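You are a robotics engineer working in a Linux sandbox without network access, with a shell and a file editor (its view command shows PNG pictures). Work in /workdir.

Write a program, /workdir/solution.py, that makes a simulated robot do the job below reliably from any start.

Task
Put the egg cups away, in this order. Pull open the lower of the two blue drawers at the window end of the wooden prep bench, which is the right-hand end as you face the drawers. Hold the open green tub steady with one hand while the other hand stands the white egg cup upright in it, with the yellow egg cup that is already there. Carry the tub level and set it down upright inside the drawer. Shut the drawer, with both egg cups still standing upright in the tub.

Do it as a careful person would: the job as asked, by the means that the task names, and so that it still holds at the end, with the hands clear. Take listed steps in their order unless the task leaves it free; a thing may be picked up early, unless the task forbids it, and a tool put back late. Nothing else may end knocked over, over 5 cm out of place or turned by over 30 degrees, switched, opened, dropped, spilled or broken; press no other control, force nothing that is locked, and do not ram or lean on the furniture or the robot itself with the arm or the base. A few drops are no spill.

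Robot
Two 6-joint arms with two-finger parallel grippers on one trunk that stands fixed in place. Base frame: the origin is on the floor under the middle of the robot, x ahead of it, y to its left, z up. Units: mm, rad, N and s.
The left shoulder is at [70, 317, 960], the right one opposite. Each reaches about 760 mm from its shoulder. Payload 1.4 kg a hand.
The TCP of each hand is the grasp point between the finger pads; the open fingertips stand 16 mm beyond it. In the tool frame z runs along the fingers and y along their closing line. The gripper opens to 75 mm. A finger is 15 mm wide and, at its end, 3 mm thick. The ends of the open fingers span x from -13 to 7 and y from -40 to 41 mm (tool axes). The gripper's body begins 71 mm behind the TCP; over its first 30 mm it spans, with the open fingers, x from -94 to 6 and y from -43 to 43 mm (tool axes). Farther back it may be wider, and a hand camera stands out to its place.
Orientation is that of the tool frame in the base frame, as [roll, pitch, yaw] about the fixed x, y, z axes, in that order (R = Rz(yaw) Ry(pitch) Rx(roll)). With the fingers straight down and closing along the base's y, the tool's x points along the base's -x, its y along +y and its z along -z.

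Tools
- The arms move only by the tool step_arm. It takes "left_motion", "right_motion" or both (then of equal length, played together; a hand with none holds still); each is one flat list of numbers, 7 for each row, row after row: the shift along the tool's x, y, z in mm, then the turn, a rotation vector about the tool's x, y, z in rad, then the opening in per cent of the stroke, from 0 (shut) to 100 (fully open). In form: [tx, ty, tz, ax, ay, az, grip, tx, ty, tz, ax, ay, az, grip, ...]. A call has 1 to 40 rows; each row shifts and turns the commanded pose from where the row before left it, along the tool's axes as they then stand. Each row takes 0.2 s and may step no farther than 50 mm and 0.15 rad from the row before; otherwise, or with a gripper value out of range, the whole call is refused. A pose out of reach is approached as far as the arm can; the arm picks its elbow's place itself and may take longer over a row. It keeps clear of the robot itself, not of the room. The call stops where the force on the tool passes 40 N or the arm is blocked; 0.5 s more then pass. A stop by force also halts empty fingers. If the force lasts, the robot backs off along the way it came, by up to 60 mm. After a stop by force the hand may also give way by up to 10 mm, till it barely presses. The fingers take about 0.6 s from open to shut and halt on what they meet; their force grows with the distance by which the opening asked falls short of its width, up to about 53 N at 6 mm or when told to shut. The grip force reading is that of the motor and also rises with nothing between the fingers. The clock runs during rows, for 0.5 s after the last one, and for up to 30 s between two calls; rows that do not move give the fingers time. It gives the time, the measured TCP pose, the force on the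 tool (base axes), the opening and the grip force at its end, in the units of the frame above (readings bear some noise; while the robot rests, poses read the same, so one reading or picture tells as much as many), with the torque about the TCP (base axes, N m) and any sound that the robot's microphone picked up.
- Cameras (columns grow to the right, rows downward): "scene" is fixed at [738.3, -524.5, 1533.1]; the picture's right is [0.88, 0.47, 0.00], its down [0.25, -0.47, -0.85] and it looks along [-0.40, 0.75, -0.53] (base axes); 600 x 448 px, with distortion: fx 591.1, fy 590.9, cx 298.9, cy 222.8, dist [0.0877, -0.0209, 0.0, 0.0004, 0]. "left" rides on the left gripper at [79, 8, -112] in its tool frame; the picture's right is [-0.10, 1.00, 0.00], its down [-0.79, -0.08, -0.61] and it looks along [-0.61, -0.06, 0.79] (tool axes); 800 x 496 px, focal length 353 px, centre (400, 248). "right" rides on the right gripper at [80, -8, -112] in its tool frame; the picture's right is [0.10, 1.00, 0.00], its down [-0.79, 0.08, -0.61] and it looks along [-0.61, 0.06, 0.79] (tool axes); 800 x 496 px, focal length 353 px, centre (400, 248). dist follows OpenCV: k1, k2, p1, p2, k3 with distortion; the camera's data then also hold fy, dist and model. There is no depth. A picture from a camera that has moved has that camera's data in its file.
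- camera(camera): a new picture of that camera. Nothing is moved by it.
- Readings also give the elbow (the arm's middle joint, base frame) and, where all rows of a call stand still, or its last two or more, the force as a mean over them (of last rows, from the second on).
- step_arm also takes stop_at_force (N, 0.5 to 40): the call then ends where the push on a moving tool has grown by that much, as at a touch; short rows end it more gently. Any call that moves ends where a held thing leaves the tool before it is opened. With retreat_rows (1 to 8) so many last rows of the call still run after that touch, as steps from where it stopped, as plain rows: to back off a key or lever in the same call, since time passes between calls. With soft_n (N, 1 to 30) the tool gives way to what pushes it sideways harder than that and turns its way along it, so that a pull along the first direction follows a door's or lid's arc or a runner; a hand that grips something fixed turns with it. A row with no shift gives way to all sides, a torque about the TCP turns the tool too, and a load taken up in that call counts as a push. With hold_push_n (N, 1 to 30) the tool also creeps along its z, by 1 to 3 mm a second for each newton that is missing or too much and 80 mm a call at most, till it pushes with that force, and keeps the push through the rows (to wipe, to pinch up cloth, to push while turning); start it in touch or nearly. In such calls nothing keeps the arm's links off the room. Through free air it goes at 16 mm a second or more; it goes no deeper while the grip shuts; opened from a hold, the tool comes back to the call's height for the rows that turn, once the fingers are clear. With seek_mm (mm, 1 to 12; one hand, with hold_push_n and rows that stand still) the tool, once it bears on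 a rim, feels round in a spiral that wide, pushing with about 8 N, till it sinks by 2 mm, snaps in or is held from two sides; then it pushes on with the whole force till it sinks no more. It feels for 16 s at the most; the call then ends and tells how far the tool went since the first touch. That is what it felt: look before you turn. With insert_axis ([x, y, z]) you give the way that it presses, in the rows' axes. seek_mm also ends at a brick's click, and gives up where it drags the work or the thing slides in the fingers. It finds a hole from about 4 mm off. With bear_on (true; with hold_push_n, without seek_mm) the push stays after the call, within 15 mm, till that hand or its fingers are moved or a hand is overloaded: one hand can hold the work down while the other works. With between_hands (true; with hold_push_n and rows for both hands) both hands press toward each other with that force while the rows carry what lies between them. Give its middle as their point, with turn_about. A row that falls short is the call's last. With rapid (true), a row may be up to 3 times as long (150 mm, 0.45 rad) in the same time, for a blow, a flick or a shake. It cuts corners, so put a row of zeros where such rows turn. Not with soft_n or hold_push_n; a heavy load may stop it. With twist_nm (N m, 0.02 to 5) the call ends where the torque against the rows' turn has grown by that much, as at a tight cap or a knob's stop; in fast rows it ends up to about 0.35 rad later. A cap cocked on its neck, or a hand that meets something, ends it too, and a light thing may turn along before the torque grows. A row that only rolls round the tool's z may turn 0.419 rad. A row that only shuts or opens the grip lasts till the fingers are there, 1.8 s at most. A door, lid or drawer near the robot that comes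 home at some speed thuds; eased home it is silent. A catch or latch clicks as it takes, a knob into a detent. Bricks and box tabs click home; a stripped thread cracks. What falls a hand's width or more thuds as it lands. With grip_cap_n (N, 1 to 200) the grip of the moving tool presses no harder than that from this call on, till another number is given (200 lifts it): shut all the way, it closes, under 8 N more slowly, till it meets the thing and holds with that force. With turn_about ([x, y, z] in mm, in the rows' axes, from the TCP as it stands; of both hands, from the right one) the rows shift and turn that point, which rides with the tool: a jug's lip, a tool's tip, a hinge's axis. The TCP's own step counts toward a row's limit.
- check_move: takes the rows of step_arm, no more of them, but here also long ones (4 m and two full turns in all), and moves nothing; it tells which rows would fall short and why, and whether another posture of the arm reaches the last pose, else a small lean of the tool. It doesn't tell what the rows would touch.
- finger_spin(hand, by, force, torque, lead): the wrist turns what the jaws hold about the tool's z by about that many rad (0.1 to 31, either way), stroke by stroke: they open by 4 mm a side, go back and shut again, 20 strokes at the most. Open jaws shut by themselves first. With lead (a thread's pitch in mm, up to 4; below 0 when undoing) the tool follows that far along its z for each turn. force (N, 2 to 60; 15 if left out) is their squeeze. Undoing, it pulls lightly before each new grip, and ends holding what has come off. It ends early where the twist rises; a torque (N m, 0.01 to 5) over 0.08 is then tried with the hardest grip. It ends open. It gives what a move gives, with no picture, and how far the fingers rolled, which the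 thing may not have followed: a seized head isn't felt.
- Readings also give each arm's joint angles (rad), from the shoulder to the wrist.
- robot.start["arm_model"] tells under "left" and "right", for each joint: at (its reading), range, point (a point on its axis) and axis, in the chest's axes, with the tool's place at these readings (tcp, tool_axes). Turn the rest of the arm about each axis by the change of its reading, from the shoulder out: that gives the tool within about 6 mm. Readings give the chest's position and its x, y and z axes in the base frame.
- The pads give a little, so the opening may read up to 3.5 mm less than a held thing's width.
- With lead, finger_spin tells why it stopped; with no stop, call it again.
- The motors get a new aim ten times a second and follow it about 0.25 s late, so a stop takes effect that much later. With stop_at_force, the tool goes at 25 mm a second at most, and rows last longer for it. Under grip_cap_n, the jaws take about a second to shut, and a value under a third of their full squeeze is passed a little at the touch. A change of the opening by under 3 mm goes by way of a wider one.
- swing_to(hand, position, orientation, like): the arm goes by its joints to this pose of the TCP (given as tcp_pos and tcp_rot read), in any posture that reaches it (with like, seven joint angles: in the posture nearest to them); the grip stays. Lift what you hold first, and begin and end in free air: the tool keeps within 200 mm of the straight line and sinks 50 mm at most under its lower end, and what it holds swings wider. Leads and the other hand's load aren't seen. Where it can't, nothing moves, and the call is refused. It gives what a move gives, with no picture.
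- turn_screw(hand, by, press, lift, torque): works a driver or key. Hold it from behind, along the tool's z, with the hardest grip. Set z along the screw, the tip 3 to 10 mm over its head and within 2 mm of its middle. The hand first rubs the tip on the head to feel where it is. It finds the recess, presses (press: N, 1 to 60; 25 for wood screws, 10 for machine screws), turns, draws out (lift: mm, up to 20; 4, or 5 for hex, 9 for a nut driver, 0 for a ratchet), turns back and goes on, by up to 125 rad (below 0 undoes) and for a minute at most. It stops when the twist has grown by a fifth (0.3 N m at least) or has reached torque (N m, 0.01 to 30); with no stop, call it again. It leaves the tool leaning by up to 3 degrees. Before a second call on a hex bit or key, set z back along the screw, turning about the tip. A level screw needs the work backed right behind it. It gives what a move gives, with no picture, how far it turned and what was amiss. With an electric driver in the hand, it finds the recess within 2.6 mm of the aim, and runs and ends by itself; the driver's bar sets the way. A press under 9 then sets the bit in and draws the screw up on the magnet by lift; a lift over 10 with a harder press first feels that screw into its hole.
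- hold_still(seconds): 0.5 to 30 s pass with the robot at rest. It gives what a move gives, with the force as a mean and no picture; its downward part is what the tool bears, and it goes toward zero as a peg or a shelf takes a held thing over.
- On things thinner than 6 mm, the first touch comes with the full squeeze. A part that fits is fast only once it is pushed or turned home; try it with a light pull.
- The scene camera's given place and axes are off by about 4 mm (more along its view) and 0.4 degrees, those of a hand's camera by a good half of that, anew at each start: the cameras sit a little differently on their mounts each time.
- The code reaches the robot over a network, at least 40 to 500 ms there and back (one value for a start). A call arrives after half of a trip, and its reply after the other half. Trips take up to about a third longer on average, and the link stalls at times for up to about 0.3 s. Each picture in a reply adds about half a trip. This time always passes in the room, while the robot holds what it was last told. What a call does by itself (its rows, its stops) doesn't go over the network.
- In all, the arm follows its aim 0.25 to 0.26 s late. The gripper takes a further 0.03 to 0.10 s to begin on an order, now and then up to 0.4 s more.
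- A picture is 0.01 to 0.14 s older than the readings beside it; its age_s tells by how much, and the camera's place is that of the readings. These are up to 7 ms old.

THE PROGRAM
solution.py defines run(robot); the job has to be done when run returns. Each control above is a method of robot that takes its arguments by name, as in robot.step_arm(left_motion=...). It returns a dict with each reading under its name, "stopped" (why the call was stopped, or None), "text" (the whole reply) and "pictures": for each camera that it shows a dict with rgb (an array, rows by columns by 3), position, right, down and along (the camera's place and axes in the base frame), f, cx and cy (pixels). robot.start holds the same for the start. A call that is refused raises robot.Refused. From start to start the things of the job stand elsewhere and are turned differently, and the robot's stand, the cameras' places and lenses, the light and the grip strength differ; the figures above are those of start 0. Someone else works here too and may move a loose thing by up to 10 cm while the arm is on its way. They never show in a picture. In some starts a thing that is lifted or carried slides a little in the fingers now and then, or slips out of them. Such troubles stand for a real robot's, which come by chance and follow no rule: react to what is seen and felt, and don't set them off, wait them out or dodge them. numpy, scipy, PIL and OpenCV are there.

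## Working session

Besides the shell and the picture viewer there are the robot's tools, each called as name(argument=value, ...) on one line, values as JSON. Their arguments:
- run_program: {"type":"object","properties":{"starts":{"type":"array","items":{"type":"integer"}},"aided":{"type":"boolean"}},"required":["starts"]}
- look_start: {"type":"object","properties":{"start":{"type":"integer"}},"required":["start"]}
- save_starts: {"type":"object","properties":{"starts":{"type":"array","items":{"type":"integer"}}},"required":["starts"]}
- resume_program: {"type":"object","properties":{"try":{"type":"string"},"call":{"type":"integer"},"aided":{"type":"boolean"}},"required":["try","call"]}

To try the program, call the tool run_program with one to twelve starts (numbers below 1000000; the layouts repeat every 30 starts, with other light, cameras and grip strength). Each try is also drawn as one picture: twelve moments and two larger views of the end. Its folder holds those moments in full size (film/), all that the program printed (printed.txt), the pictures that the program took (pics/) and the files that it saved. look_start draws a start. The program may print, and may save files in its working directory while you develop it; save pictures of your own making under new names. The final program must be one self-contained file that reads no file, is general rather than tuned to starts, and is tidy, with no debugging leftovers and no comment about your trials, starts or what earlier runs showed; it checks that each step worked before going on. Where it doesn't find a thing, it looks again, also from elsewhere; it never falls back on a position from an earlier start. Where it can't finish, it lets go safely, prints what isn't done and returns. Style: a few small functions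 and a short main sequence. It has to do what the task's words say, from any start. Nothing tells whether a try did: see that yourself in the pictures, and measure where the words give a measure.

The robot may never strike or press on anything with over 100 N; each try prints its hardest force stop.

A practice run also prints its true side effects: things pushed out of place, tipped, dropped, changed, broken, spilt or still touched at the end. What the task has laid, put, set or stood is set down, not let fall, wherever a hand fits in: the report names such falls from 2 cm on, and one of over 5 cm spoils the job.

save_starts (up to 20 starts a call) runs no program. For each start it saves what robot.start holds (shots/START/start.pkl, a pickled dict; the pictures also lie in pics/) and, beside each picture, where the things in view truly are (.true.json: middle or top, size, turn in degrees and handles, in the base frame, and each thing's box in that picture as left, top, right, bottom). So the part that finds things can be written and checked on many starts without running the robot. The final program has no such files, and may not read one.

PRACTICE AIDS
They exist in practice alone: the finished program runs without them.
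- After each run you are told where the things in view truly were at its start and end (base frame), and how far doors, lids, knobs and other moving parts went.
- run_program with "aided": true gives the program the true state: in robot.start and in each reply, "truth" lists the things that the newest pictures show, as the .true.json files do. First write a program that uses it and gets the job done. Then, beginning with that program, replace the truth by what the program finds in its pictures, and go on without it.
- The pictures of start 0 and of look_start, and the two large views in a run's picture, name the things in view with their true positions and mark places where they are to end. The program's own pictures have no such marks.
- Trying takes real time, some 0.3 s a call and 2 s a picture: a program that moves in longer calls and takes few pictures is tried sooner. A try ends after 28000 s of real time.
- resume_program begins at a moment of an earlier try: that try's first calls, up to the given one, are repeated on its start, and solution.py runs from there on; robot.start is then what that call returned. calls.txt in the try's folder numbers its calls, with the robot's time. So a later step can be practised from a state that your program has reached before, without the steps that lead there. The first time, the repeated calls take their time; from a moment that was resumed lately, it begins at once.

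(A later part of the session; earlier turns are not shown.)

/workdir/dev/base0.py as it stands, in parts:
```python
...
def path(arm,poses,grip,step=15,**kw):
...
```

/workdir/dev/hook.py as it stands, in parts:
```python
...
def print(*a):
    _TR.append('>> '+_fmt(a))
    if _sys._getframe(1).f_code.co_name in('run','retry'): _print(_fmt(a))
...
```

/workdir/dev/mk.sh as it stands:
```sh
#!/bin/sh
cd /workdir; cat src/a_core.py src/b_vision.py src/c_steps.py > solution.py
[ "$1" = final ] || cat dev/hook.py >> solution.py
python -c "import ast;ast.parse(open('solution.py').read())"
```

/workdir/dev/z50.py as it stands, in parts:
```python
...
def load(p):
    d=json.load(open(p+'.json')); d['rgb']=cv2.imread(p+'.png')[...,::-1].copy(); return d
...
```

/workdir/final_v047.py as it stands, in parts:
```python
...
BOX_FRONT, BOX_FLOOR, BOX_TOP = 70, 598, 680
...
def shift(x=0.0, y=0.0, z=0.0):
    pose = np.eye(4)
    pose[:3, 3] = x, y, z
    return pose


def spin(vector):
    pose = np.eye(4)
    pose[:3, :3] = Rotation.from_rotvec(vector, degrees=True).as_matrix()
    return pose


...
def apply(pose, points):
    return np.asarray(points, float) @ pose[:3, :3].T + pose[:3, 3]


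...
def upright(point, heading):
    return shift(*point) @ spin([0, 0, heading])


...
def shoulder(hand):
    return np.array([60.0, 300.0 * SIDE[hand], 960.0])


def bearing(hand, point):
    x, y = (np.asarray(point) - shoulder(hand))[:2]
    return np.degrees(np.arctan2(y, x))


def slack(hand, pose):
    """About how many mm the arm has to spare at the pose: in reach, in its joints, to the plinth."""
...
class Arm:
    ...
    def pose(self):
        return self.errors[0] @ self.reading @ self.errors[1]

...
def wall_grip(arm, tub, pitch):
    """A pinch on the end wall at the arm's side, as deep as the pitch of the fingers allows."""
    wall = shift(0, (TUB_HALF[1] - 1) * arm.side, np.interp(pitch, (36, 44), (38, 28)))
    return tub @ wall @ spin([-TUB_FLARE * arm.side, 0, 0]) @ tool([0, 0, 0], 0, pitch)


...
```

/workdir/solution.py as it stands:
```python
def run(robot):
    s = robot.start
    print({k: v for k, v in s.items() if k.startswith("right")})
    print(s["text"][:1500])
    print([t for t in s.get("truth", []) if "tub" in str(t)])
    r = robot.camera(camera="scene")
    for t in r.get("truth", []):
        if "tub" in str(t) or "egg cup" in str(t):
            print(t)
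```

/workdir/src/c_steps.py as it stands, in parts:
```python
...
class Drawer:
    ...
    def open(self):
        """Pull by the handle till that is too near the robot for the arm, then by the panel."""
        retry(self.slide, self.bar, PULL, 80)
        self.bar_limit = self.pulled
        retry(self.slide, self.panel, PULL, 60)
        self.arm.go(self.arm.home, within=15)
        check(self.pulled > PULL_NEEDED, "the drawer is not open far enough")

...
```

resume_program(try="049_start2023", call=88, aided=true)

```text
start 2023: the program ran to its end; ended at 206 s after 1 calls; force stops 0; side effects: pod tub is still touched; table drawer8 is still touched; picture: runs/052_start2023/film.png
truly, at the start (base frame, mm): fourth lower bench drawer from the left middle [610.0, 538.0, 619.0], slid to 0.0 (shut 0.0, open 405.0); egg cup middle [486.0, 626.0, 898.0], turned 172.0 degrees; laundry pod tub middle [495.0, 453.0, 907.0], turned 135.0 degrees; pod tub top [495.0, 453.0, 884.0], turned 135.0 degrees; egg cup middle [523.0, 445.0, 902.0], turned 135.0 degrees; third upper bench drawer from the left middle [304.0, 845.0, 754.0], slid to 0.0 (shut 0.0, open 405.0); egg middle [486.0, 793.0, 913.0], turned -39.0 degrees; egg middle [536.0, 744.0, 913.0], turned -37.0 degrees; third lower bench drawer from the left middle [303.0, 845.0, 619.0], slid to -0.0 (shut 0.0, open 405.0)
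truly, at the end (base frame, mm): fourth lower bench drawer from the left middle [385.0, 313.0, 619.0], slid to 318.9 (shut 0.0, open 405.0); egg cup middle [378.0, 322.0, 673.0], turned 105.0 degrees; laundry pod tub middle [410.0, 296.0, 677.0], turned 137.0 degrees; pod tub top [411.0, 298.0, 654.0], turned 137.0 degrees; fourth lower bench drawer from the left top [424.0, 352.0, 598.0], turned -45.0 degrees; egg cup middle [439.0, 291.0, 672.0], turned 137.0 degrees; fourth upper bench drawer from the left middle [611.0, 538.0, 754.0], slid to 0.0 (shut 0.0, open 405.0)
truly, parts that move: fourth lower bench drawer from the left slides from 0 (shut) to 405 (open) mm: 0 at the start, 0 to 335.1 on the way, 318.9 at the end; third upper bench drawer from the left slides from 0 (shut) to 405 (open) mm: 0 at the start, 0 to 0 on the way, 0 at the end; third lower bench drawer from the left slides from 0 (shut) to 405 (open) mm: -0 at the start, -0 to -0 on the way, -0 at the end; fourth upper bench drawer from the left slides from 0 (shut) to 405 (open) mm: 0 at the start, 0 to 0 on the way, 0 at the end
{'right_tcp_pos': [460.5, 250.3, 701.3], 'right_tcp_rot': [2.915, 1.004, -2.517], 'right_wrist_force': [-3.7, -7.3, 26.1], 'right_wrist_torque': [-3.56, 2.88, 0.34], 'right_gripper_width': 2.2, 'right_grasp_force': 50.9, 'right_joint angles': [0.941, 1.443, 0.0, 0.906, -0.229, 1.611, 0.168], 'right_elbow': [226.1, -72.7, 992.0], "right joints allow a turn about the tool's z of": [1.745, -2.269]}
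clock: 205.3
left_tcp_pos: [284.2, 310.3, 1049.5]
left_tcp_rot: [3.102, 0.379, 3.141]
left_wrist_force: [-0.1, -0.7, -1.4]
left_wrist_torque: [0.02, -0.02, 0.04]
left_gripper_width: 74.7
left_grasp_force: 0.0
left_joint angles: [-0.019, -0.323, 0.0, 1.817, 1.267, 1.604, -0.016]
left_elbow: [-5.0, 299.4, 1209.4]
right_tcp_pos: [460.5, 250.3, 701.3]
right_tcp_rot: [2.915, 1.004, -2.517]
right_wrist_force: [-3.7, -7.3, 26.1]
right_wrist_torque: [-3.56, 2.88, 0.34]
right_gripper_width: 2.2
right_grasp_force: 50.9
right_joint angles: [0.941, 1.443, 0.0, 0.906, -0.229, 1.611, 0.168]
right_elbow: [226.1, -72.7, 992.0]
right joints allow a turn about the tool's z of: [1.745, -2.269]
chest position: [-0.5, -0.3, 960.0]
chest axes: [[1.0, 0.0, 0.0004], [0.0, 1.0, 0.0002], [-0.0004, -0.0002, 1.0]]
[{'name': 'laundry pod tub', 'centre': [410.0, 296.0, 677.0], 'size': [170.0, 120.0, 55.0], 'yaw': 137.0, 'tilt': 4, 'foot_top_z': [643.0, 711.0]}, {'name': 'pod tub', 'top': [411.0, 298.0, 653.0], 'size': [156.0, 106.0], 'yaw': 137.0}]
{'name': 'egg cup', 'centre': [378.0, 322.0, 673.0], 'size': [54.0, 51.0, 37.0], 'yaw': 105.0, 'tilt': 4, 'foot_top_z': [651.0, 694.0]}
{'name': 'laundry pod tub', 'centre': [410.0, 296.0, 677.0], 'size': [170.0, 120.0, 55.0], 'yaw': 137.0, 'tilt': 4, 'foot_top_z': [643.0, 711.0]}
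{'name': 'pod tub', 'top': [411.0, 298.0, 654.0], 'size': [156.0, 106.0], 'yaw': 137.0}
{'name': 'egg cup', 'centre': [439.0, 291.0, 672.0], 'size': [54.0, 51.0, 37.0], 'yaw': 137.0, 'tilt': 4, 'foot_top_z': [651.0, 693.0]}
```

resume_program(try="049_start2023", call=89, aided=true)

```text
start 2023: the program ran to its end; ended at 207 s after 1 calls; force stops 0; side effects: pod tub is still touched; table drawer8 is still touched; picture: runs/053_start2023/film.png
truly, at the start (base frame, mm): fourth lower bench drawer from the left middle [610.0, 538.0, 619.0], slid to 0.0 (shut 0.0, open 405.0); egg cup middle [486.0, 626.0, 898.0], turned 172.0 degrees; laundry pod tub middle [495.0, 453.0, 907.0], turned 135.0 degrees; pod tub top [495.0, 453.0, 884.0], turned 135.0 degrees; egg cup middle [523.0, 445.0, 902.0], turned 135.0 degrees; third upper bench drawer from the left middle [304.0, 845.0, 754.0], slid to 0.0 (shut 0.0, open 405.0); egg middle [486.0, 793.0, 913.0], turned -39.0 degrees; egg middle [536.0, 744.0, 913.0], turned -37.0 degrees; third lower bench drawer from the left middle [303.0, 845.0, 619.0], slid to -0.0 (shut 0.0, open 405.0)
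truly, at the end (base frame, mm): fourth lower bench drawer from the left middle [390.0, 318.0, 619.0], slid to 311.8 (shut 0.0, open 405.0); egg cup middle [382.0, 327.0, 680.0], turned 105.0 degrees; laundry pod tub middle [414.0, 301.0, 684.0], turned 137.0 degrees; pod tub top [415.0, 304.0, 661.0], turned 137.0 degrees; fourth lower bench drawer from the left top [429.0, 357.0, 598.0], turned -45.0 degrees; egg cup middle [443.0, 296.0, 680.0], turned 137.0 degrees; fourth upper bench drawer from the left middle [611.0, 538.0, 754.0], slid to 0.0 (shut 0.0, open 405.0)
truly, parts that move: fourth lower bench drawer from the left slides from 0 (shut) to 405 (open) mm: 0 at the start, 0 to 335.1 on the way, 311.8 at the end; third upper bench drawer from the left slides from 0 (shut) to 405 (open) mm: 0 at the start, 0 to 0 on the way, 0 at the end; third lower bench drawer from the left slides from 0 (shut) to 405 (open) mm: -0 at the start, -0 to -0 on the way, -0 at the end; fourth upper bench drawer from the left slides from 0 (shut) to 405 (open) mm: 0 at the start, 0 to 0 on the way, 0 at the end
{'right_tcp_pos': [464.6, 254.7, 708.7], 'right_tcp_rot': [2.888, 1.045, -2.534], 'right_wrist_force': [-0.8, -2.6, 22.7], 'right_wrist_torque': [-3.31, 2.72, 0.18], 'right_gripper_width': 2.2, 'right_grasp_force': 50.9, 'right_joint angles': [0.939, 1.442, 0.0, 0.913, -0.276, 1.606, 0.164], 'right_elbow': [226.1, -73.7, 993.0], "right joints allow a turn about the tool's z of": [1.92, -2.269]}
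clock: 207.2
left_tcp_pos: [284.2, 310.3, 1049.6]
left_tcp_rot: [3.102, 0.379, 3.141]
left_wrist_force: [-0.1, -0.6, -1.4]
left_wrist_torque: [0.02, -0.02, 0.04]
left_gripper_width: 74.7
left_grasp_force: 0.0
left_joint angles: [-0.019, -0.323, 0.0, 1.817, 1.267, 1.604, -0.016]
left_elbow: [-5.0, 299.4, 1209.4]
right_tcp_pos: [464.6, 254.7, 708.7]
right_tcp_rot: [2.888, 1.045, -2.534]
right_wrist_force: [-0.8, -2.6, 22.7]
right_wrist_torque: [-3.31, 2.72, 0.18]
right_gripper_width: 2.2
right_grasp_force: 50.9
right_joint angles: [0.939, 1.442, 0.0, 0.913, -0.276, 1.606, 0.164]
right_elbow: [226.1, -73.7, 993.0]
right joints allow a turn about the tool's z of: [1.92, -2.269]
chest position: [-0.5, -0.3, 960.0]
chest axes: [[1.0, 0.0, 0.0003], [0.0, 1.0, 0.0002], [-0.0003, -0.0002, 1.0]]
[{'name': 'laundry pod tub', 'centre': [414.0, 301.0, 684.0], 'size': [170.0, 120.0, 55.0], 'yaw': 137.0, 'tilt': 7, 'foot_top_z': [647.0, 721.0]}, {'name': 'pod tub', 'top': [415.0, 304.0, 661.0], 'size': [156.0, 106.0], 'yaw': 137.0}]
{'name': 'egg cup', 'centre': [382.0, 327.0, 680.0], 'size': [54.0, 51.0, 37.0], 'yaw': 105.0, 'tilt': 7, 'foot_top_z': [657.0, 703.0]}
{'name': 'laundry pod tub', 'centre': [414.0, 301.0, 684.0], 'size': [170.0, 120.0, 55.0], 'yaw': 137.0, 'tilt': 7, 'foot_top_z': [647.0, 721.0]}
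{'name': 'pod tub', 'top': [415.0, 304.0, 661.0], 'size': [156.0, 106.0], 'yaw': 137.0}
{'name': 'egg cup', 'centre': [443.0, 296.0, 680.0], 'size': [54.0, 51.0, 37.0], 'yaw': 137.0, 'tilt': 7, 'foot_top_z': [658.0, 702.0]}
```

resume_program(try="049_start2023", call=90, aided=true)

```text
start 2023: the program ran to its end; ended at 210 s after 1 calls; force stops 0; side effects: table drawer8 is still touched; pod tub was dropped, not set down; laundry pod tub was let fall 5 cm into its place; picture: runs/054_start2023/film.png
truly, at the start (base frame, mm): fourth lower bench drawer from the left middle [610.0, 538.0, 619.0], slid to 0.0 (shut 0.0, open 405.0); egg cup middle [486.0, 626.0, 898.0], turned 172.0 degrees; laundry pod tub middle [495.0, 453.0, 907.0], turned 135.0 degrees; pod tub top [495.0, 453.0, 884.0], turned 135.0 degrees; egg cup middle [523.0, 445.0, 902.0], turned 135.0 degrees; third upper bench drawer from the left middle [304.0, 845.0, 754.0], slid to 0.0 (shut 0.0, open 405.0); egg middle [486.0, 793.0, 913.0], turned -39.0 degrees; egg middle [536.0, 744.0, 913.0], turned -37.0 degrees; third lower bench drawer from the left middle [303.0, 845.0, 619.0], slid to -0.0 (shut 0.0, open 405.0)
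truly, at the end (base frame, mm): fourth lower bench drawer from the left middle [390.0, 318.0, 619.0], slid to 311.9 (shut 0.0, open 405.0); egg cup middle [379.0, 323.0, 620.0], turned 105.0 degrees; laundry pod tub middle [411.0, 298.0, 625.0], turned 137.0 degrees; fourth lower bench drawer from the left top [429.0, 357.0, 598.0], turned -45.0 degrees; egg cup middle [440.0, 294.0, 620.0], turned 137.0 degrees; fourth upper bench drawer from the left middle [611.0, 538.0, 754.0], slid to 0.0 (shut 0.0, open 405.0)
truly, parts that move: fourth lower bench drawer from the left slides from 0 (shut) to 405 (open) mm: 0 at the start, 0 to 335.1 on the way, 311.9 at the end; third upper bench drawer from the left slides from 0 (shut) to 405 (open) mm: 0 at the start, 0 to 0 on the way, 0 at the end; third lower bench drawer from the left slides from 0 (shut) to 405 (open) mm: -0 at the start, -0 to -0 on the way, -0 at the end; fourth upper bench drawer from the left slides from 0 (shut) to 405 (open) mm: 0 at the start, 0 to 0 on the way, 0 at the end
{'right_tcp_pos': [463.9, 249.9, 706.9], 'right_tcp_rot': [2.909, 1.01, -2.517], 'right_wrist_force': [1.0, 1.2, -0.9], 'right_mean force': [0.88, 0.96, -0.02], 'right_wrist_torque': [-0.06, 0.04, 0.0], 'right_gripper_width': 24.2, 'right_grasp_force': 0.1, 'right_joint angles': [0.934, 1.433, 0.0, 0.909, -0.227, 1.602, 0.162], 'right_elbow': [227.2, -72.5, 996.5], "right joints allow a turn about the tool's z of": [1.92, -2.269]}
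clock: 209.8
left_tcp_pos: [284.2, 310.3, 1049.8]
left_tcp_rot: [3.102, 0.38, -3.14]
left_wrist_force: [0.0, -0.6, -1.3]
left_mean force: [-0.09, -0.74, -1.55]
left_wrist_torque: [0.03, -0.02, 0.04]
left_gripper_width: 74.7
left_grasp_force: 0.0
left_joint angles: [-0.019, -0.323, 0.0, 1.817, 1.267, 1.604, -0.016]
left_elbow: [-3.3, 298.6, 1211.5]
right_tcp_pos: [463.9, 249.9, 706.9]
right_tcp_rot: [2.909, 1.01, -2.517]
right_wrist_force: [1.0, 1.2, -0.9]
right_mean force: [0.88, 0.96, -0.02]
right_wrist_torque: [-0.06, 0.04, 0.0]
right_gripper_width: 24.2
right_grasp_force: 0.1
right_joint angles: [0.934, 1.433, 0.0, 0.909, -0.227, 1.602, 0.162]
right_elbow: [227.2, -72.5, 996.5]
right joints allow a turn about the tool's z of: [1.92, -2.269]
chest position: [-0.2, -0.1, 960.0]
chest axes: [[1.0, 0.0, 0.0], [0.0, 1.0, 0.0], [0.0, 0.0, 1.0]]
[{'name': 'laundry pod tub', 'centre': [411.0, 298.0, 625.0], 'size': [170.0, 120.0, 55.0], 'yaw': 137.0, 'tilt': 0, 'foot_top_z': [598.0, 653.0]}]
{'name': 'egg cup', 'centre': [379.0, 323.0, 620.0], 'size': [54.0, 51.0, 37.0], 'yaw': 105.0, 'tilt': 0, 'foot_top_z': [602.0, 639.0]}
{'name': 'laundry pod tub', 'centre': [411.0, 298.0, 625.0], 'size': [170.0, 120.0, 55.0], 'yaw': 137.0, 'tilt': 0, 'foot_top_z': [598.0, 653.0]}
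{'name': 'egg cup', 'centre': [440.0, 294.0, 620.0], 'size': [54.0, 51.0, 37.0], 'yaw': 137.0, 'tilt': 0, 'foot_top_z': [602.0, 639.0]}
```

```bash
cd /workdir; ls runs/052_start2023 runs/052_start2023/pics runs/052_start2023/film; python - <<'EOF'
import cv2, numpy as np, glob
ims=[]
for r in ('050','053'):
    f=sorted(glob.glob(f'runs/{r}_start2023/pics/*scene.png'))[-1]
    im=cv2.imread(f); print(f, im.shape)
    ims.append(cv2.resize(im[220:448,60:400],None,fx=3,fy=3,interpolation=cv2.INTER_CUBIC))
cv2.imwrite('dev/m.png',np.vstack(ims))
EOF
grep -h "fit bench" runs/046*/trace.txt | head -5; grep -l . runs/04[3-6]*/trace.txt | head -60
```

```text
runs/052_start2023:
calls.txt
film
film.png
pics
printed.txt
solution.py

runs/052_start2023/film:
00_199s.png
01_199s.png
02_199s.png
03_205s.png
04_205s.png
05_205s.png
06_205s.png
07_205s.png
08_205s.png
09_206s.png
10_206s.png
11_206s.png

runs/052_start2023/pics:
117_scene.json
117_scene.png
runs/050_start2023/pics/114_scene.png (448, 600, 3)
runs/053_start2023/pics/118_scene.png (448, 600, 3)
   fit bench_model q 0.89 seen [521.3 355.7  14.9] head 44.0 lean 1.9 d [  1.3 275.7  14.9]
   fit bench_model q 0.99 seen [552.2 350.2  27.2] head 45.1 lean 4.2 d [ 32.2 270.2  27.2]
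   fit bench_model q 0.87 seen [486.  332.4  -8.1] head 46.5 lean 0.5 d [ 5.9 -7.2 -8.1]
   fit bench_model q 0.88 seen [475.4 339.9   1.5] head 45.4 lean 0.4 d [-4.8  0.3  1.5]
   fit bench_model q 0.87 seen [483.4 330.7  -1.8] head 43.7 lean 0.5 d [ 3.3 -8.9 -1.8]
runs/043_start1025/trace.txt
runs/043_start151/trace.txt
runs/043_start191/trace.txt
runs/044_start191/trace.txt
runs/045_start151/trace.txt
runs/046_start420/trace.txt
runs/046_start425/trace.txt
runs/046_start428/trace.txt
runs/046_start431/trace.txt
runs/046_start432/trace.txt
runs/046_start434/trace.txt
runs/046_start437/trace.txt
runs/046_start439/trace.txt
runs/046_start441/trace.txt
runs/046_start446/trace.txt
runs/046_start461/trace.txt
```

View /workdir/runs/052_start2023/film.png

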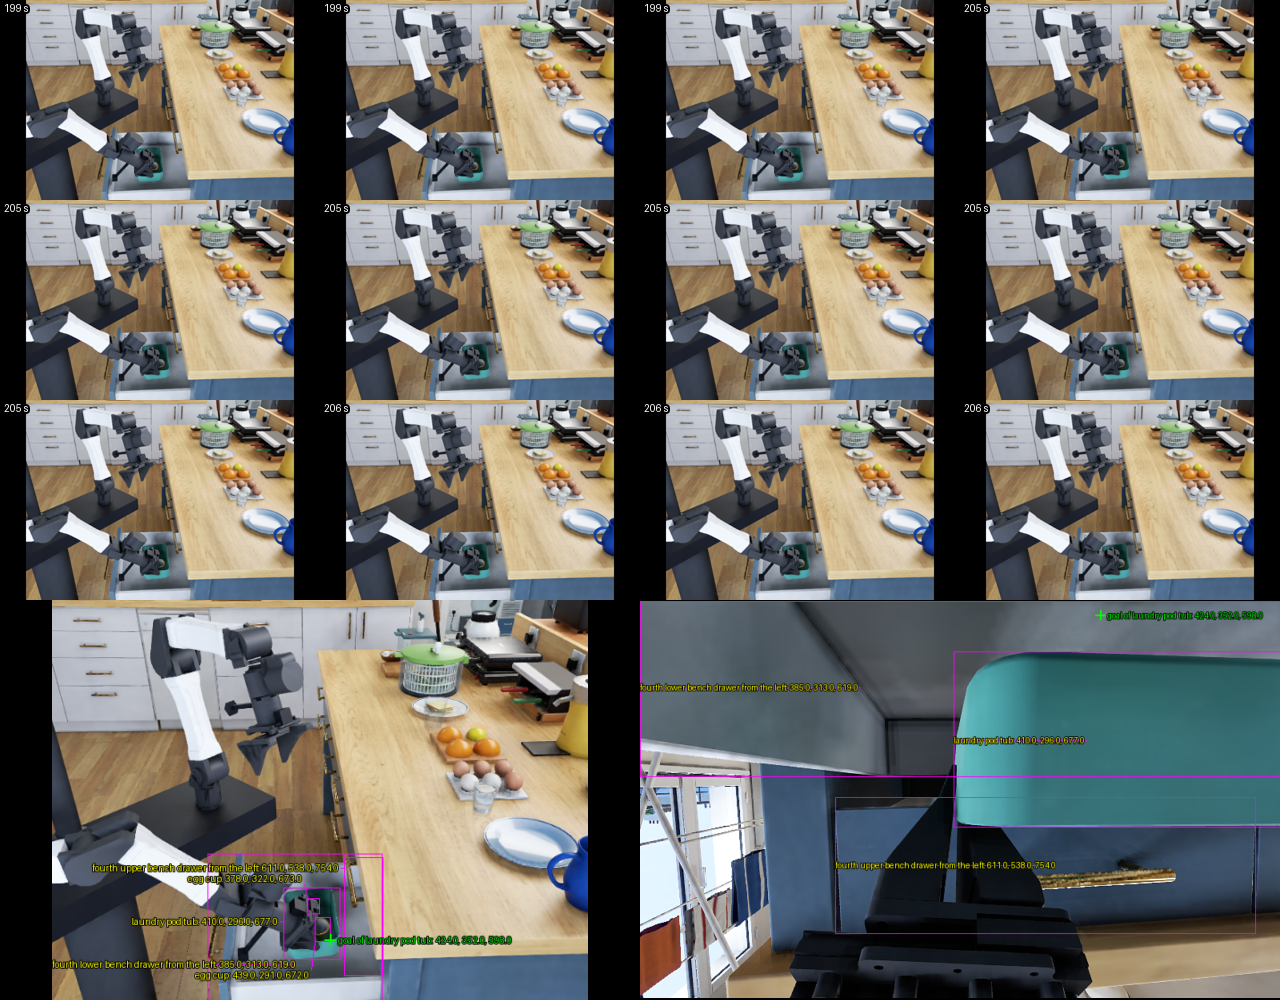

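View /workdir/dev/m.png

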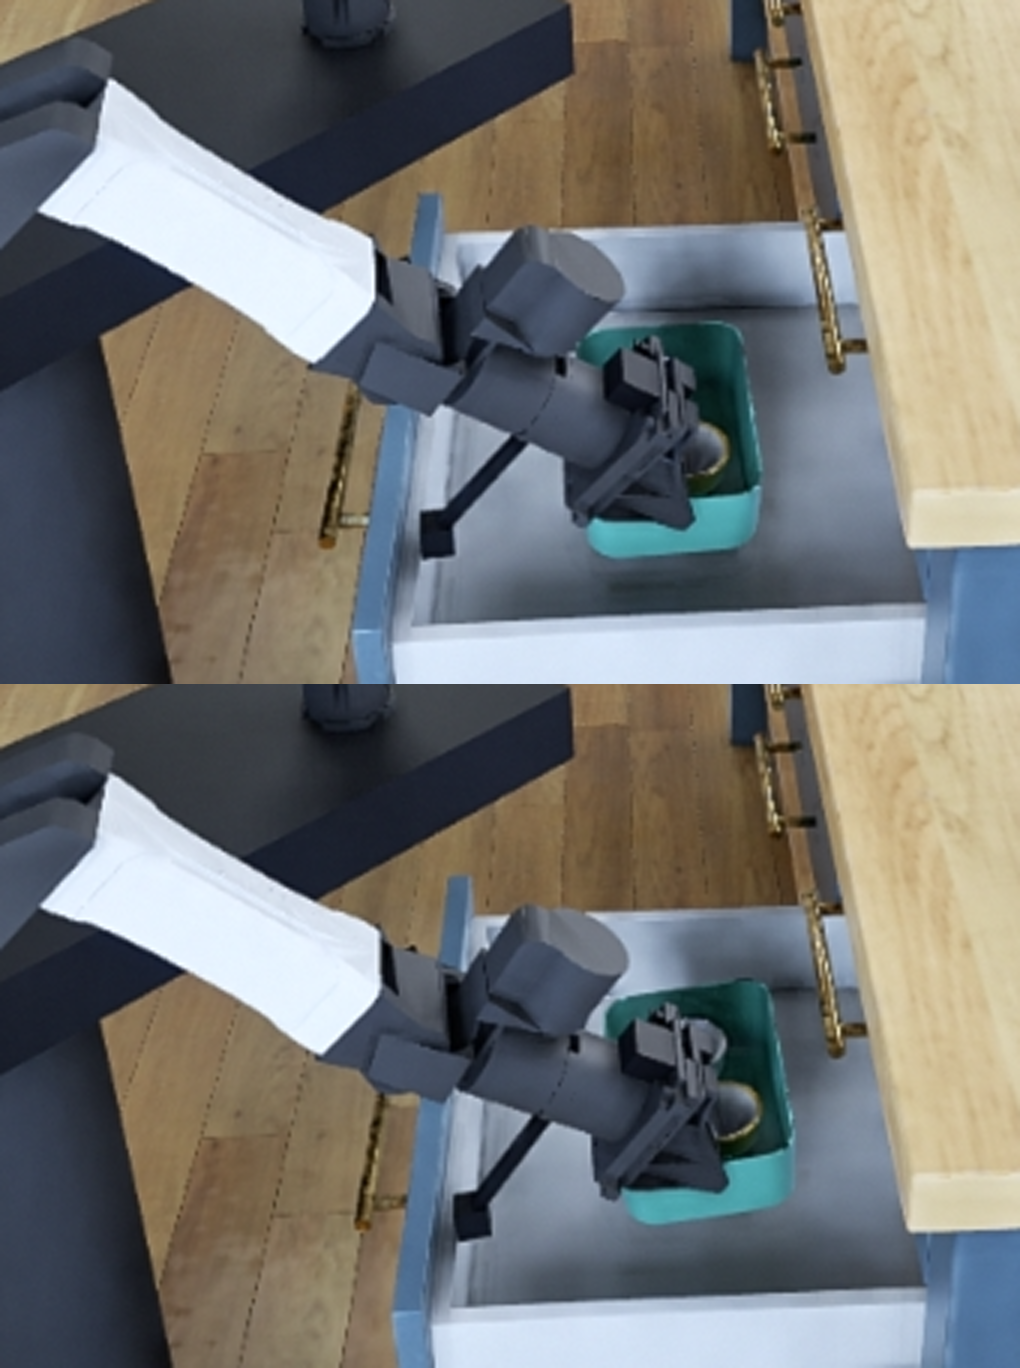

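```bash
cd /workdir; sh dev/mk.sh; cat runs/052_start2023/pics/117_scene.json | head -40
```

```text
{"position": [1026.9, -364.9, 1538.0], "right": [0.7461, 0.6658, 0.0], "down": [0.3352, -0.3756, -0.864], "along": [-0.5753, 0.6447, -0.5034], "f": 591.1, "cx": 298.9, "cy": 222.8, "fy": 590.9, "dist": [0.0877, -0.0209, 0.0, 0.0004, 0], "model": "radial", "age_s": 0.033}
```

run_program(starts=[2023], aided=true)

```text
start 2023: the program ran to its end; ended at 292 s after 123 calls; force stops 0; side effects: none; picture: runs/055_start2023/film.png
truly, at the start (base frame, mm): fourth lower bench drawer from the left middle [610.0, 538.0, 619.0], slid to 0.0 (shut 0.0, open 405.0); egg cup middle [486.0, 626.0, 898.0], turned 172.0 degrees; laundry pod tub middle [495.0, 453.0, 907.0], turned 135.0 degrees; pod tub top [495.0, 453.0, 884.0], turned 135.0 degrees; egg cup middle [523.0, 445.0, 902.0], turned 135.0 degrees; third upper bench drawer from the left middle [304.0, 845.0, 754.0], slid to 0.0 (shut 0.0, open 405.0); egg middle [486.0, 793.0, 913.0], turned -39.0 degrees; egg middle [536.0, 744.0, 913.0], turned -37.0 degrees; third lower bench drawer from the left middle [303.0, 845.0, 619.0], slid to -0.0 (shut 0.0, open 405.0)
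truly, at the end (base frame, mm): fourth lower bench drawer from the left middle [610.0, 538.0, 619.0], slid to -0.0 (shut 0.0, open 405.0)
truly, parts that move: fourth lower bench drawer from the left slides from 0 (shut) to 405 (open) mm: 0 at the start, 0 to 351.3 on the way, -0 at the end; third upper bench drawer from the left slides from 0 (shut) to 405 (open) mm: 0 at the start, 0 to 0 on the way, 0 at the end; third lower bench drawer from the left slides from 0 (shut) to 405 (open) mm: -0 at the start, -0 to -0 on the way, -0 at the end; fourth upper bench drawer from the left slides from 0 (shut) to 405 (open) mm: 0 at the start, 0 to 0 on the way, 0 at the end
```

```bash
cd /workdir; grep -n "pulled\|fit bench\|front" runs/055_start2023/trace.txt; grep -n -A22 "carry<stow_tub" runs/055_start2023/trace.txt | cut -c1-200 | head -50; ls shots | head -40 | tr '\n' ' '; python - <<'EOF'
import json,glob
for f in sorted(glob.glob('shots/13/pics/*.true.json')+glob.glob('shots/0/pics/*.true.json'))[:6]:
    for t in json.load(open(f)) if isinstance(json.load(open(f)),list) else json.load(open(f))['things']:
        if 'fourth lower' in t['name']: print(f,t)
EOF
```

```text
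4:   fit bench_model q 0.88 seen [503.9 417.7  20. ] head 45.2 lean 3.1 d [-16.1 337.7  20. ]
6:   fit bench_model q 0.99 seen [494.1 359.   -2.2] head 44.0 lean 2.2 d [-25.9 279.   -2.2]
9:   fit bench_model q 0.89 seen [448.1 367.4  -1.6] head 48.2 lean 0.7 d [ -8.8 -13.1  -1.6]
12:   fit bench_model q 0.90 seen [460.3 386.6   1.1] head 44.6 lean 0.7 d [3.5 6.1 1.1]
20:>> pulled 262.55
24:>> front 262.55 257.26
34:>> pulled 359.56
169:>> front 359.56 354.24
178:>> pulled 196.94
182:>> front 196.94 200.79
192:   fit bench_model q 0.90 seen [451.  364.6  -2.2] head 44.6 lean 1.2 d [ -5.9 -15.9  -2.2]
195:>> pulled 0.13
126:  #85 196.8 r go<carry<stow_tub [443 227 682] lag [-3.7 -6.5 -5.7] w 2.5 
127-  #86 [pic 20 right] egg[354, 301, 647] t1 y103.0 lau[387, 273, 652] t1 y137.0 egg[416, 267, 648] t1 y137.0
128-   fit tub_model q 0.93 seen [389.3 274.5 634.8] head 44.9 lean 1.2 d [ 2.9  1.9 -6.1]
129->> slid 6.08
130-  #87 199.5 r go<carry<set_down [442 228 672] lag [-4.3 -8.7 -7.2] w 2.5 
131-  #88 201.3 r touch_down<set_down<stow_tub [442 229 666] lag [-3.4 -7.2 -6.4] w 2.5 
132-  #89 203.2 r touch_down<set_down<stow_tub [441 229 664] lag [-2.7 -6.  -3.4] w 2.5 
133-  #90 205.1 r touch_down<set_down<stow_tub [441 229 660] lag [-1.5 -5.  -1.1] w 2.5 
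134-  #91 206.9 r touch_down<set_down<stow_tub [441 229 656] lag [-0.5 -3.7  1.5] w 2.5 
135-  #92 208.8 r set_down<stow_tub [442 231 657] lag [-3.3 -6.7 -7. ] w 2.5 
136-  #93 210.5 r grip<set_down<stow_tub [446 236 663] lag [ 0.2 -1.7 -0.4] w 24.0 
137-  #94 213.1 r set_down<stow_tub [441 229 712] lag [ 0.4 -3.1 -7.6] w 24.0 
138-  #95 215.4 r stow_tub [441 230 762] lag [ 0.9 -1.9 -7.3] w 24.0 
139-  #96 221.6 r go<stow_tub [ 288 -306 1054] lag [ 0.4 -0.1  0.3] w 24.0 
140-  #97 224.7 l check_stowed<stow_tub [351 250 925] lag [-1.6  0.6 -1. ] w 75.0 
141-  #98 227.4 l go<look_into<check_cups [383 223 773] lag [0.8 0.5 1.5] w 75.0 
142-  #99 [pic 21 left] egg[357, 303, 620] t0 y102.0 lau[390, 275, 625] t0 y137.0 egg[419, 268, 620] t0 y137.0
143-   fit tub_model q 1.00 seen [392.7 267.2 585.7] head 44.0 lean 2.1 d [  3.5 -11.6 -12.3]
144-   fit tub_model q 1.00 seen [392.7 267.2 585.7] head 44.0 lean 2.1 d [  3.5 -11.5 -12.3]
145-   fit cup_in_tub_model q 1.00 seen [422.7 257.9 590.8] head 46.6 lean 2.1 d [12.6  8.5  0.3]
146-   fit cup_in_tub_model q 0.98 seen [362.9 297.  588.5] head 52.2 lean 2.1 d [ 5.  -0.6  0.3]
147->> cups [ 15.  -27.7   4.5] 1.00 [-0.8 42.   4.2] 0.98
148-   fit fallen_cup_model q 0.61 seen [395.7 287.1 590.6] head 44.3 lean 2.1 d [-14.3  37.7   0.1]
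0 1 10 11 12 14 15 16 17 18 19 2 20 21 22 23 24 25 26 27 28 29 3 4 43 5 6 7 8 9 shots/0/pics/000_left.true.json {'name': 'fourth lower bench drawer from the left', 'centre': [646.0, 503.0, 619.0], 'handles': [[490.0, 347.0, 638.0]], 'moves': 'slides', 'axis': [-0.71, -0.71, 0.0], 'now': 0.0, 'shut_open': [0.0, 405.0], 'box': [310, 221, 424, 369]}
shots/0/pics/000_right.true.json {'name': 'fourth lower bench drawer from the left', 'centre': [646.0, 503.0, 619.0], 'handles': [[490.0, 347.0, 638.0]], 'moves': 'slides', 'axis': [-0.71, -0.71, 0.0], 'now': 0.0, 'shut_open': [0.0, 405.0], 'box': [715, 264, 800, 388]}
shots/0/pics/000_scene.true.json {'name': 'fourth lower bench drawer from the left', 'centre': [646.0, 503.0, 619.0], 'handles': [[490.0, 347.0, 638.0]], 'moves': 'slides', 'axis': [-0.71, -0.71, 0.0], 'now': 0.0, 'shut_open': [0.0, 405.0], 'box': [365, 272, 471, 451]}
```

```bash
cd /workdir; cat > dev/z60.py <<'EOF'
import sys,glob,pickle,numpy as np
sys.path.insert(0,'/workdir'); 
import final_v047 as S
from numpy.linalg import inv
np.set_printoptions(precision=0,suppress=True,linewidth=200)
rows=[]
for d in sorted(glob.glob('runs/0[2-9]*/log.pkl')):
    try: L=pickle.load(open(d,'rb'))
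    except Exception as e: continue
    for name,cam,pic,info in L:
        if 'follow_tub<stow_tub' in name and info.get('truth') and info.get('fits'):
            T={t['name']:t for t in info['truth']}
            dr=T.get('fourth lower bench drawer from the left'); tub=T.get('laundry pod tub')
            if not dr or not tub: continue
            ax=-np.array(dr['axis']); ax/=np.linalg.norm(ax); head=np.degrees(np.arctan2(ax[1],ax[0]))
            org=np.array(dr['centre'])+ax*(dr['now']-220.6); org[2]=0
            B=S.upright(org,head)
            tc=S.apply(inv(B),tub['centre'])
            seen=info['fits'][0][4][0]; guess=info['fits'][0][1]
            eye=S.apply(info['corr'],pic['position'])
            rel=S.apply(inv(seen),eye)
            camx=tc[0]+rel[0]
            rows.append((camx-(70-dr['now']),d.split('/')[1],head,dr['now'],tc,rel,S.apply(inv(B),guess[:3,3])))
for r in sorted(rows,key=lambda r:r[0]): print('%5.0f %s head %3.0f pulled %3.0f tub'%r[:4],r[4],'cam rel',r[5],'believed',r[6])
EOF
python dev/z60.py | awk 'NR<=45 || NR%8==0'
```

```text
Traceback (most recent call last):
  File "/workdir/dev/z60.py", line 15, in <module>
    ax=-np.array(dr['axis']); ax/=np.linalg.norm(ax); head=np.degrees(np.arctan2(ax[1],ax[0]))
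                 ~~^^^^^^^^
KeyError: 'axis'
```

```bash
cd /workdir; sed -i "s/T={t\['name'\]:t for t in info\['truth'\]}/T={t['name']:t for t in info['truth'] if 'centre' in t}/" dev/z60.py; python dev/z60.py | awk 'NR<=45 || NR%8==0'
```

```text
   15 055_start2023 head  45 pulled 351 tub [-125.  -30.  652.] cam rel [-141.  -89.   45.] believed [-125.  -30.  641.]
   17 029_start133 head  45 pulled 348 tub [-127.  -36.  653.] cam rel [-134.  -91.   46.] believed [-122.  -29.  637.]
   21 033_start163 head  45 pulled 346 tub [-118.  -32.  655.] cam rel [-137.  -92.   38.] believed [-128.  -19.  634.]
   25 040_start194 head  45 pulled 321 tub [-95. -35. 662.] cam rel [-132.  -96.   40.] believed [-67. -48. 641.]
   27 044_start191 head  45 pulled 379 tub [-154.  -33.  656.] cam rel [-129.  -93.   67.] believed [-154.  -28.  644.]
   27 033_start133 head  45 pulled 348 tub [-126.  -38.  648.] cam rel [-125.  -97.   50.] believed [-122.  -29.  637.]
   28 029_start142 head  -0 pulled 295 tub [-65. -18. 669.] cam rel [-132.  -91.   64.] believed [-68. -34. 644.]
   30 037_start172 head  -0 pulled 297 tub [-69. -21. 664.] cam rel [-128.  -95.   66.] believed [-72. -32. 641.]
   32 046_start437 head  -0 pulled 304 tub [-71. -18. 670.] cam rel [-130.  -92.   65.] believed [-76. -32. 642.]
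   33 043_start151 head  -0 pulled 297 tub [-66. -18. 675.] cam rel [-128.  -93.   59.] believed [-69. -29. 643.]
   33 036_start167 head  -0 pulled 304 tub [-71. -21. 674.] cam rel [-130.  -95.   60.] believed [-74. -36. 644.]
   34 033_start159 head  -0 pulled 300 tub [-66. -19. 673.] cam rel [-130.  -92.   62.] believed [-67. -34. 644.]
   34 046_start434 head  45 pulled 324 tub [-82. -29. 662.] cam rel [-137.  -92.   40.] believed [-67. -38. 642.]
   35 037_start177 head  -0 pulled 305 tub [-68. -24. 670.] cam rel [-132.  -93.   68.] believed [-66. -33. 644.]
   35 029_start121 head  -0 pulled 305 tub [-71. -19. 670.] cam rel [-129.  -92.   62.] believed [-79. -32. 643.]
   35 029_start134 head  45 pulled 325 tub [-82. -29. 662.] cam rel [-137.  -95.   48.] believed [-63. -43. 643.]
   36 029_start137 head  -0 pulled 309 tub [-73. -17. 667.] cam rel [-131.  -92.   63.] believed [-80. -33. 642.]
   38 033_start151 head  -0 pulled 300 tub [-64. -16. 671.] cam rel [-128.  -96.   67.] believed [-70. -29. 644.]
   42 036_start164 head  45 pulled 335 tub [-83. -24. 653.] cam rel [-140.  -95.   56.] believed [-69. -45. 642.]
   43 037_start173 head  -0 pulled 324 tub [-65. -14. 668.] cam rel [-146.  -95.   59.] believed [-87. -21. 641.]
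   47 027_start97 head  -0 pulled 332 tub [-87. -18. 678.] cam rel [-128.  -95.   55.] believed [-87. -35. 646.]
   47 046_start432 head  -0 pulled 342 tub [-98. -12. 665.] cam rel [-128.  -94.   67.] believed [-93. -35. 642.]
   47 037_start191 head  45 pulled 380 tub [-129.  -29.  661.] cam rel [-134.  -93.   49.] believed [-137.  -30.  641.]
   47 033_start150 head  45 pulled 376 tub [-125.  -38.  656.] cam rel [-133.  -91.   43.] believed [-131.  -26.  637.]
   50 028_start97 head  -0 pulled 332 tub [-84. -17. 679.] cam rel [-128.  -92.   68.] believed [-84. -33. 648.]
   50 036_start162 head  -0 pulled 340 tub [-88. -19. 672.] cam rel [-132.  -94.   62.] believed [-93. -40. 640.]
   51 040_start178 head  -0 pulled 334 tub [-81. -23. 671.] cam rel [-131.  -94.   59.] believed [-90. -31. 644.]
   52 046_start439 head  -0 pulled 350 tub [-94. -16. 670.] cam rel [-134.  -94.   62.] believed [-92. -24. 642.]
   52 033_start169 head  -0 pulled 344 tub [-87. -21. 670.] cam rel [-135.  -91.   64.] believed [-90. -27. 643.]
   53 036_start156 head  -0 pulled 343 tub [-89. -17. 675.] cam rel [-132.  -89.   61.] believed [-82. -33. 643.]
   53 037_start221 head  45 pulled 382 tub [-121.  -30.  661.] cam rel [-138.  -92.   37.] believed [-133.  -32.  638.]
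   53 036_start165 head  -0 pulled 346 tub [-94. -17. 671.] cam rel [-130.  -93.   66.] believed [-106.  -31.  642.]
   53 029_start124 head  -0 pulled 335 tub [-83. -15. 675.] cam rel [-130.  -93.   67.] believed [-95. -28. 643.]
   53 029_start120 head  45 pulled 375 tub [-120.  -35.  662.] cam rel [-132.  -94.   37.] believed [-140.  -27.  638.]
   53 036_start161 head  45 pulled 381 tub [-123.  -34.  662.] cam rel [-134.  -90.   39.] believed [-136.  -31.  638.]
   54 036_start160 head  -0 pulled 340 tub [-84. -11. 677.] cam rel [-131.  -92.   62.] believed [-102.  -22.  644.]
   54 046_start431 head  45 pulled 382 tub [-120.  -35.  662.] cam rel [-138.  -92.   45.] believed [-136.  -28.  637.]
   55 036_start158 head  -0 pulled 358 tub [-99. -16. 670.] cam rel [-134.  -93.   36.] believed [-102.  -19.  641.]
   56 046_start461 head  45 pulled 381 tub [-121.  -30.  661.] cam rel [-135.  -90.   39.] believed [-135.  -35.  638.]
   56 040_start199 head  -0 pulled 346 tub [-88. -18. 670.] cam rel [-133.  -95.   63.] believed [-87. -24. 644.]
   56 046_start446 head  45 pulled 392 tub [-135.  -38.  667.] cam rel [-132.  -93.   50.] believed [-113.  -53.  642.]
   56 040_start351 head  -0 pulled 345 tub [-89. -19. 671.] cam rel [-130.  -94.   60.] believed [-86. -27. 641.]
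   56 037_start178 head  -0 pulled 333 tub [-80. -18. 665.] cam rel [-126.  -94.   67.] believed [-87. -28. 643.]
   57 046_start441 head  -0 pulled 347 tub [-90. -15. 673.] cam rel [-130.  -96.   62.] believed [-83. -24. 643.]
   57 036_start154 head  -0 pulled 344 tub [-86. -15. 674.] cam rel [-131.  -95.   55.] believed [-99. -27. 641.]
   58 029_start141 head  -0 pulled 354 tub [-92. -23. 674.] cam rel [-134.  -91.   61.] believed [-87. -23. 643.]
   60 024_start97 head  -0 pulled 364 tub [-99. -16. 670.] cam rel [-134.  -94.   46.] believed [-102.  -33.  642.]
   65 033_start152 head  -0 pulled 352 tub [-89. -20. 668.] cam rel [-127.  -91.   67.] believed [-80. -28. 643.]
```

```bash
cd /workdir; cat > dev/z61.py <<'EOF'
import sys,glob,json,numpy as np
sys.path.insert(0,'/workdir'); 
import final_v047 as S
from final_v047 import *
def parts(hand,pose):
    wrist = apply(pose, [-44, 0, -166.3])
    plane = spin([0, 0, bearing(hand, wrist)])[:3, :3]
    across, _, along = (plane.T @ pose[:3, :3]).T
    slope = np.arctan2(along[0], along[2]) % (2 * np.pi)
    knuckle = wrist - 74 * plane @ [np.sin(slope), 0, np.cos(slope)]
    out, _, up = plane.T @ (knuckle - shoulder(hand)) - [20, 0, 0]
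    span = np.hypot(out, up)
    bend = np.arccos(np.clip((span ** 2 - 264 ** 2 - 252 ** 2) / (2 * 264 * 252), -1, 1))
    lift = np.arctan2(out, up) - np.arctan2(252 * np.sin(bend), 264 + 252 * np.cos(bend))
    roll = np.arccos(np.clip(across @ [np.cos(slope), 0, -np.sin(slope)], -1, 1))
    return np.round([516-span,200*(2.0 - lift), 200*(2.75 - bend), 200*(1.5 - abs(slope - lift - bend - 0.24)),200*(1.3 - abs(np.arcsin(np.clip(along[1], -1, 1)))), 200*(2.0 - roll)])
class A: side=-1; hand='right'
seen=set()
for s in sorted(glob.glob('shots/*/pics/000_scene.true.json')):
    T=json.load(open(s)); T=T if isinstance(T,list) else T['things']
    for t in T:
        if 'fourth lower' in t['name'] and 'handles' in t:
            h=tuple(t['handles'][0][:2]); head=np.degrees(np.arctan2(-t['axis'][1],-t['axis'][0]))
            if h in seen: continue
            seen.add(h); B=upright([*h,0],head)
            print(s.split('/')[1],h,round(head),[[int(slack('right',wall_grip(A,B@shift(-b,-25,BOX_FLOOR),p))) for b in (50,75,100,125)] for p in (36,40,44)])
B=upright([454,382,0],45)
for b in (50,75,100,125): print(b,parts('right',wall_grip(A,B@shift(-b,-25,BOX_FLOOR),36)))
EOF
python dev/z61.py; sed -n 105,126p runs/055_start2023/trace.txt | cut -c1-170
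```

```text
0 (490.0, 347.0) 45 [[-28, -4, 19, 43], [-38, -14, 9, 33], [-50, -26, -2, 21]]
1 (492.0, -151.0) 0 [[23, 1, -23, -49], [50, 29, 5, -19], [77, 56, 34, 9]]
10 (542.0, -151.0) 0 [[65, 44, 23, 1], [90, 71, 50, 29], [116, 97, 77, 56]]
11 (525.0, 312.0) 45 [[-27, -3, 20, 44], [-38, -14, 9, 33], [-49, -25, -1, 22]]
12 (542.0, -51.0) 0 [[90, 73, 57, 40], [114, 98, 82, 65], [139, 122, 101, 77]]
14 (419.0, 347.0) 45 [[14, 37, 61, 84], [4, 27, 51, 74], [-7, 16, 40, 63]]
15 (542.0, -101.0) 0 [[73, 55, 35, 15], [99, 80, 61, 42], [124, 106, 87, 68]]
17 (492.0, -51.0) 0 [[57, 40, 24, 7], [82, 65, 41, 18], [101, 77, 53, 30]]
18 (592.0, -101.0) 0 [[110, 92, 73, 55], [134, 117, 99, 80], [159, 142, 124, 106]]
27 (492.0, -101.0) 0 [[35, 15, -5, -27], [61, 42, 21, 0], [87, 68, 48, 24]]
29 (592.0, -151.0) 0 [[103, 84, 65, 44], [128, 109, 90, 71], [153, 135, 116, 97]]
43 (455.0, 383.0) 45 [[-33, -10, 13, 36], [-44, -20, 3, 26], [-56, -32, -8, 15]]
5 (455.0, 312.0) 45 [[18, 42, 66, 89], [8, 32, 56, 80], [-2, 21, 45, 68]]
8 (592.0, -51.0) 0 [[123, 106, 90, 73], [147, 131, 114, 98], [148, 155, 139, 122]]
50 [-33.  31. 550. 277. 246. 371.]
75 [ -9.  29. 550. 279. 245. 370.]
100 [ 15.  73. 454. 269. 244. 369.]
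125 [ 38.  99. 395. 235. 243. 368.]
  #70 155.7 l grip<take_up<fetch_cup [481 636 930] lag [-0.  -1.3  2.8] w 52.0 
  #71 164.3 l go<carry<stand_cup [416  26 929] lag [-0.3  2.2  4.6] w 52.0 
  #72 165.2 l go<carry<stand_cup [416  26 929] lag [-0.4  2.2  4.6] w 52.0 
  #73 [pic 18 left] egg[419, 38, 899] t1 y97.0 lau[449, 5, 836] t1 y131.0 egg[477, -4, 831] t1 y131.0
   fit tub_model q 0.84 seen [449.4   1.1 812.7] head 39.4 lean 1.0 d [-2.4  3.   0.3]
   fit tub_model q 0.84 seen [449.4   1.1 812.7] head 39.4 lean 1.0 d [-2.4  3.   0.3]
  #74 168.8 l go<carry<set_down [416  23 869] lag [0.1 0.3 3.7] w 52.0 
  #75 170.7 l touch_down<set_down<stand_cup [414  24 863] lag [-0.1  0.5  3.8] w 52.0 
  #76 172.6 l touch_down<set_down<stand_cup [415  24 860] lag [ 1.6 -0.7  6.6] w 52.0 
  #77 174.4 l touch_down<set_down<stand_cup [416  22 858] lag [ 4.4 -3.1 10.6] w 52.0 
  #78 176.3 l touch_down<set_down<stand_cup [417  21 856] lag [ 6.6 -5.2 14.3] w 52.0 
  #79 178.4 l set_down<stand_cup<retry [418  20 856] lag [ 0.8 -0.6  4.1] w 52.0 
  #80 180.4 l grip<set_down<stand_cup [418  20 856] lag [ 0.9 -0.4  4. ] w 61.2 
  #81 183.1 l set_down<stand_cup<retry [410  27 901] lag [-2.   2.4 -8.6] w 61.2 
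  #82 185.2 l go<look_into<stand_cup [381  31 972] lag [-0.5  0.7 -6.6] w 75.0 
  #83 [pic 19 left] egg[421, 32, 827] t0 y97.0 lau[451, 2, 832] t0 y131.0 egg[479, -8, 827] t0 y131.0
   fit tub_model q 0.89 seen [453.9  -9.4 808.1] head 39.6 lean 2.6 d [ 2.1 -7.5 -4.4]
   fit tub_model q 0.90 seen [453.8  -9.5 808. ] head 39.5 lean 2.6 d [ 1.9 -7.6 -4.4]
   fit cup_in_tub_model q 0.99 seen [424.3  22.7 811.2] head 55.1 lean 2.6 d [ 2.9 -0.9  0.6]
>> cups [-2.4 43.4  4.6] 0.99
  #84 190.1 l go<stand_cup<retry [ 285  314 1054] lag [-0.2  1.7 -2.5] w 75.0 
  #85 196.8 r go<carry<stow_tub [443 227 682] lag [-3.7 -6.5 -5.7] w 2.5 
```

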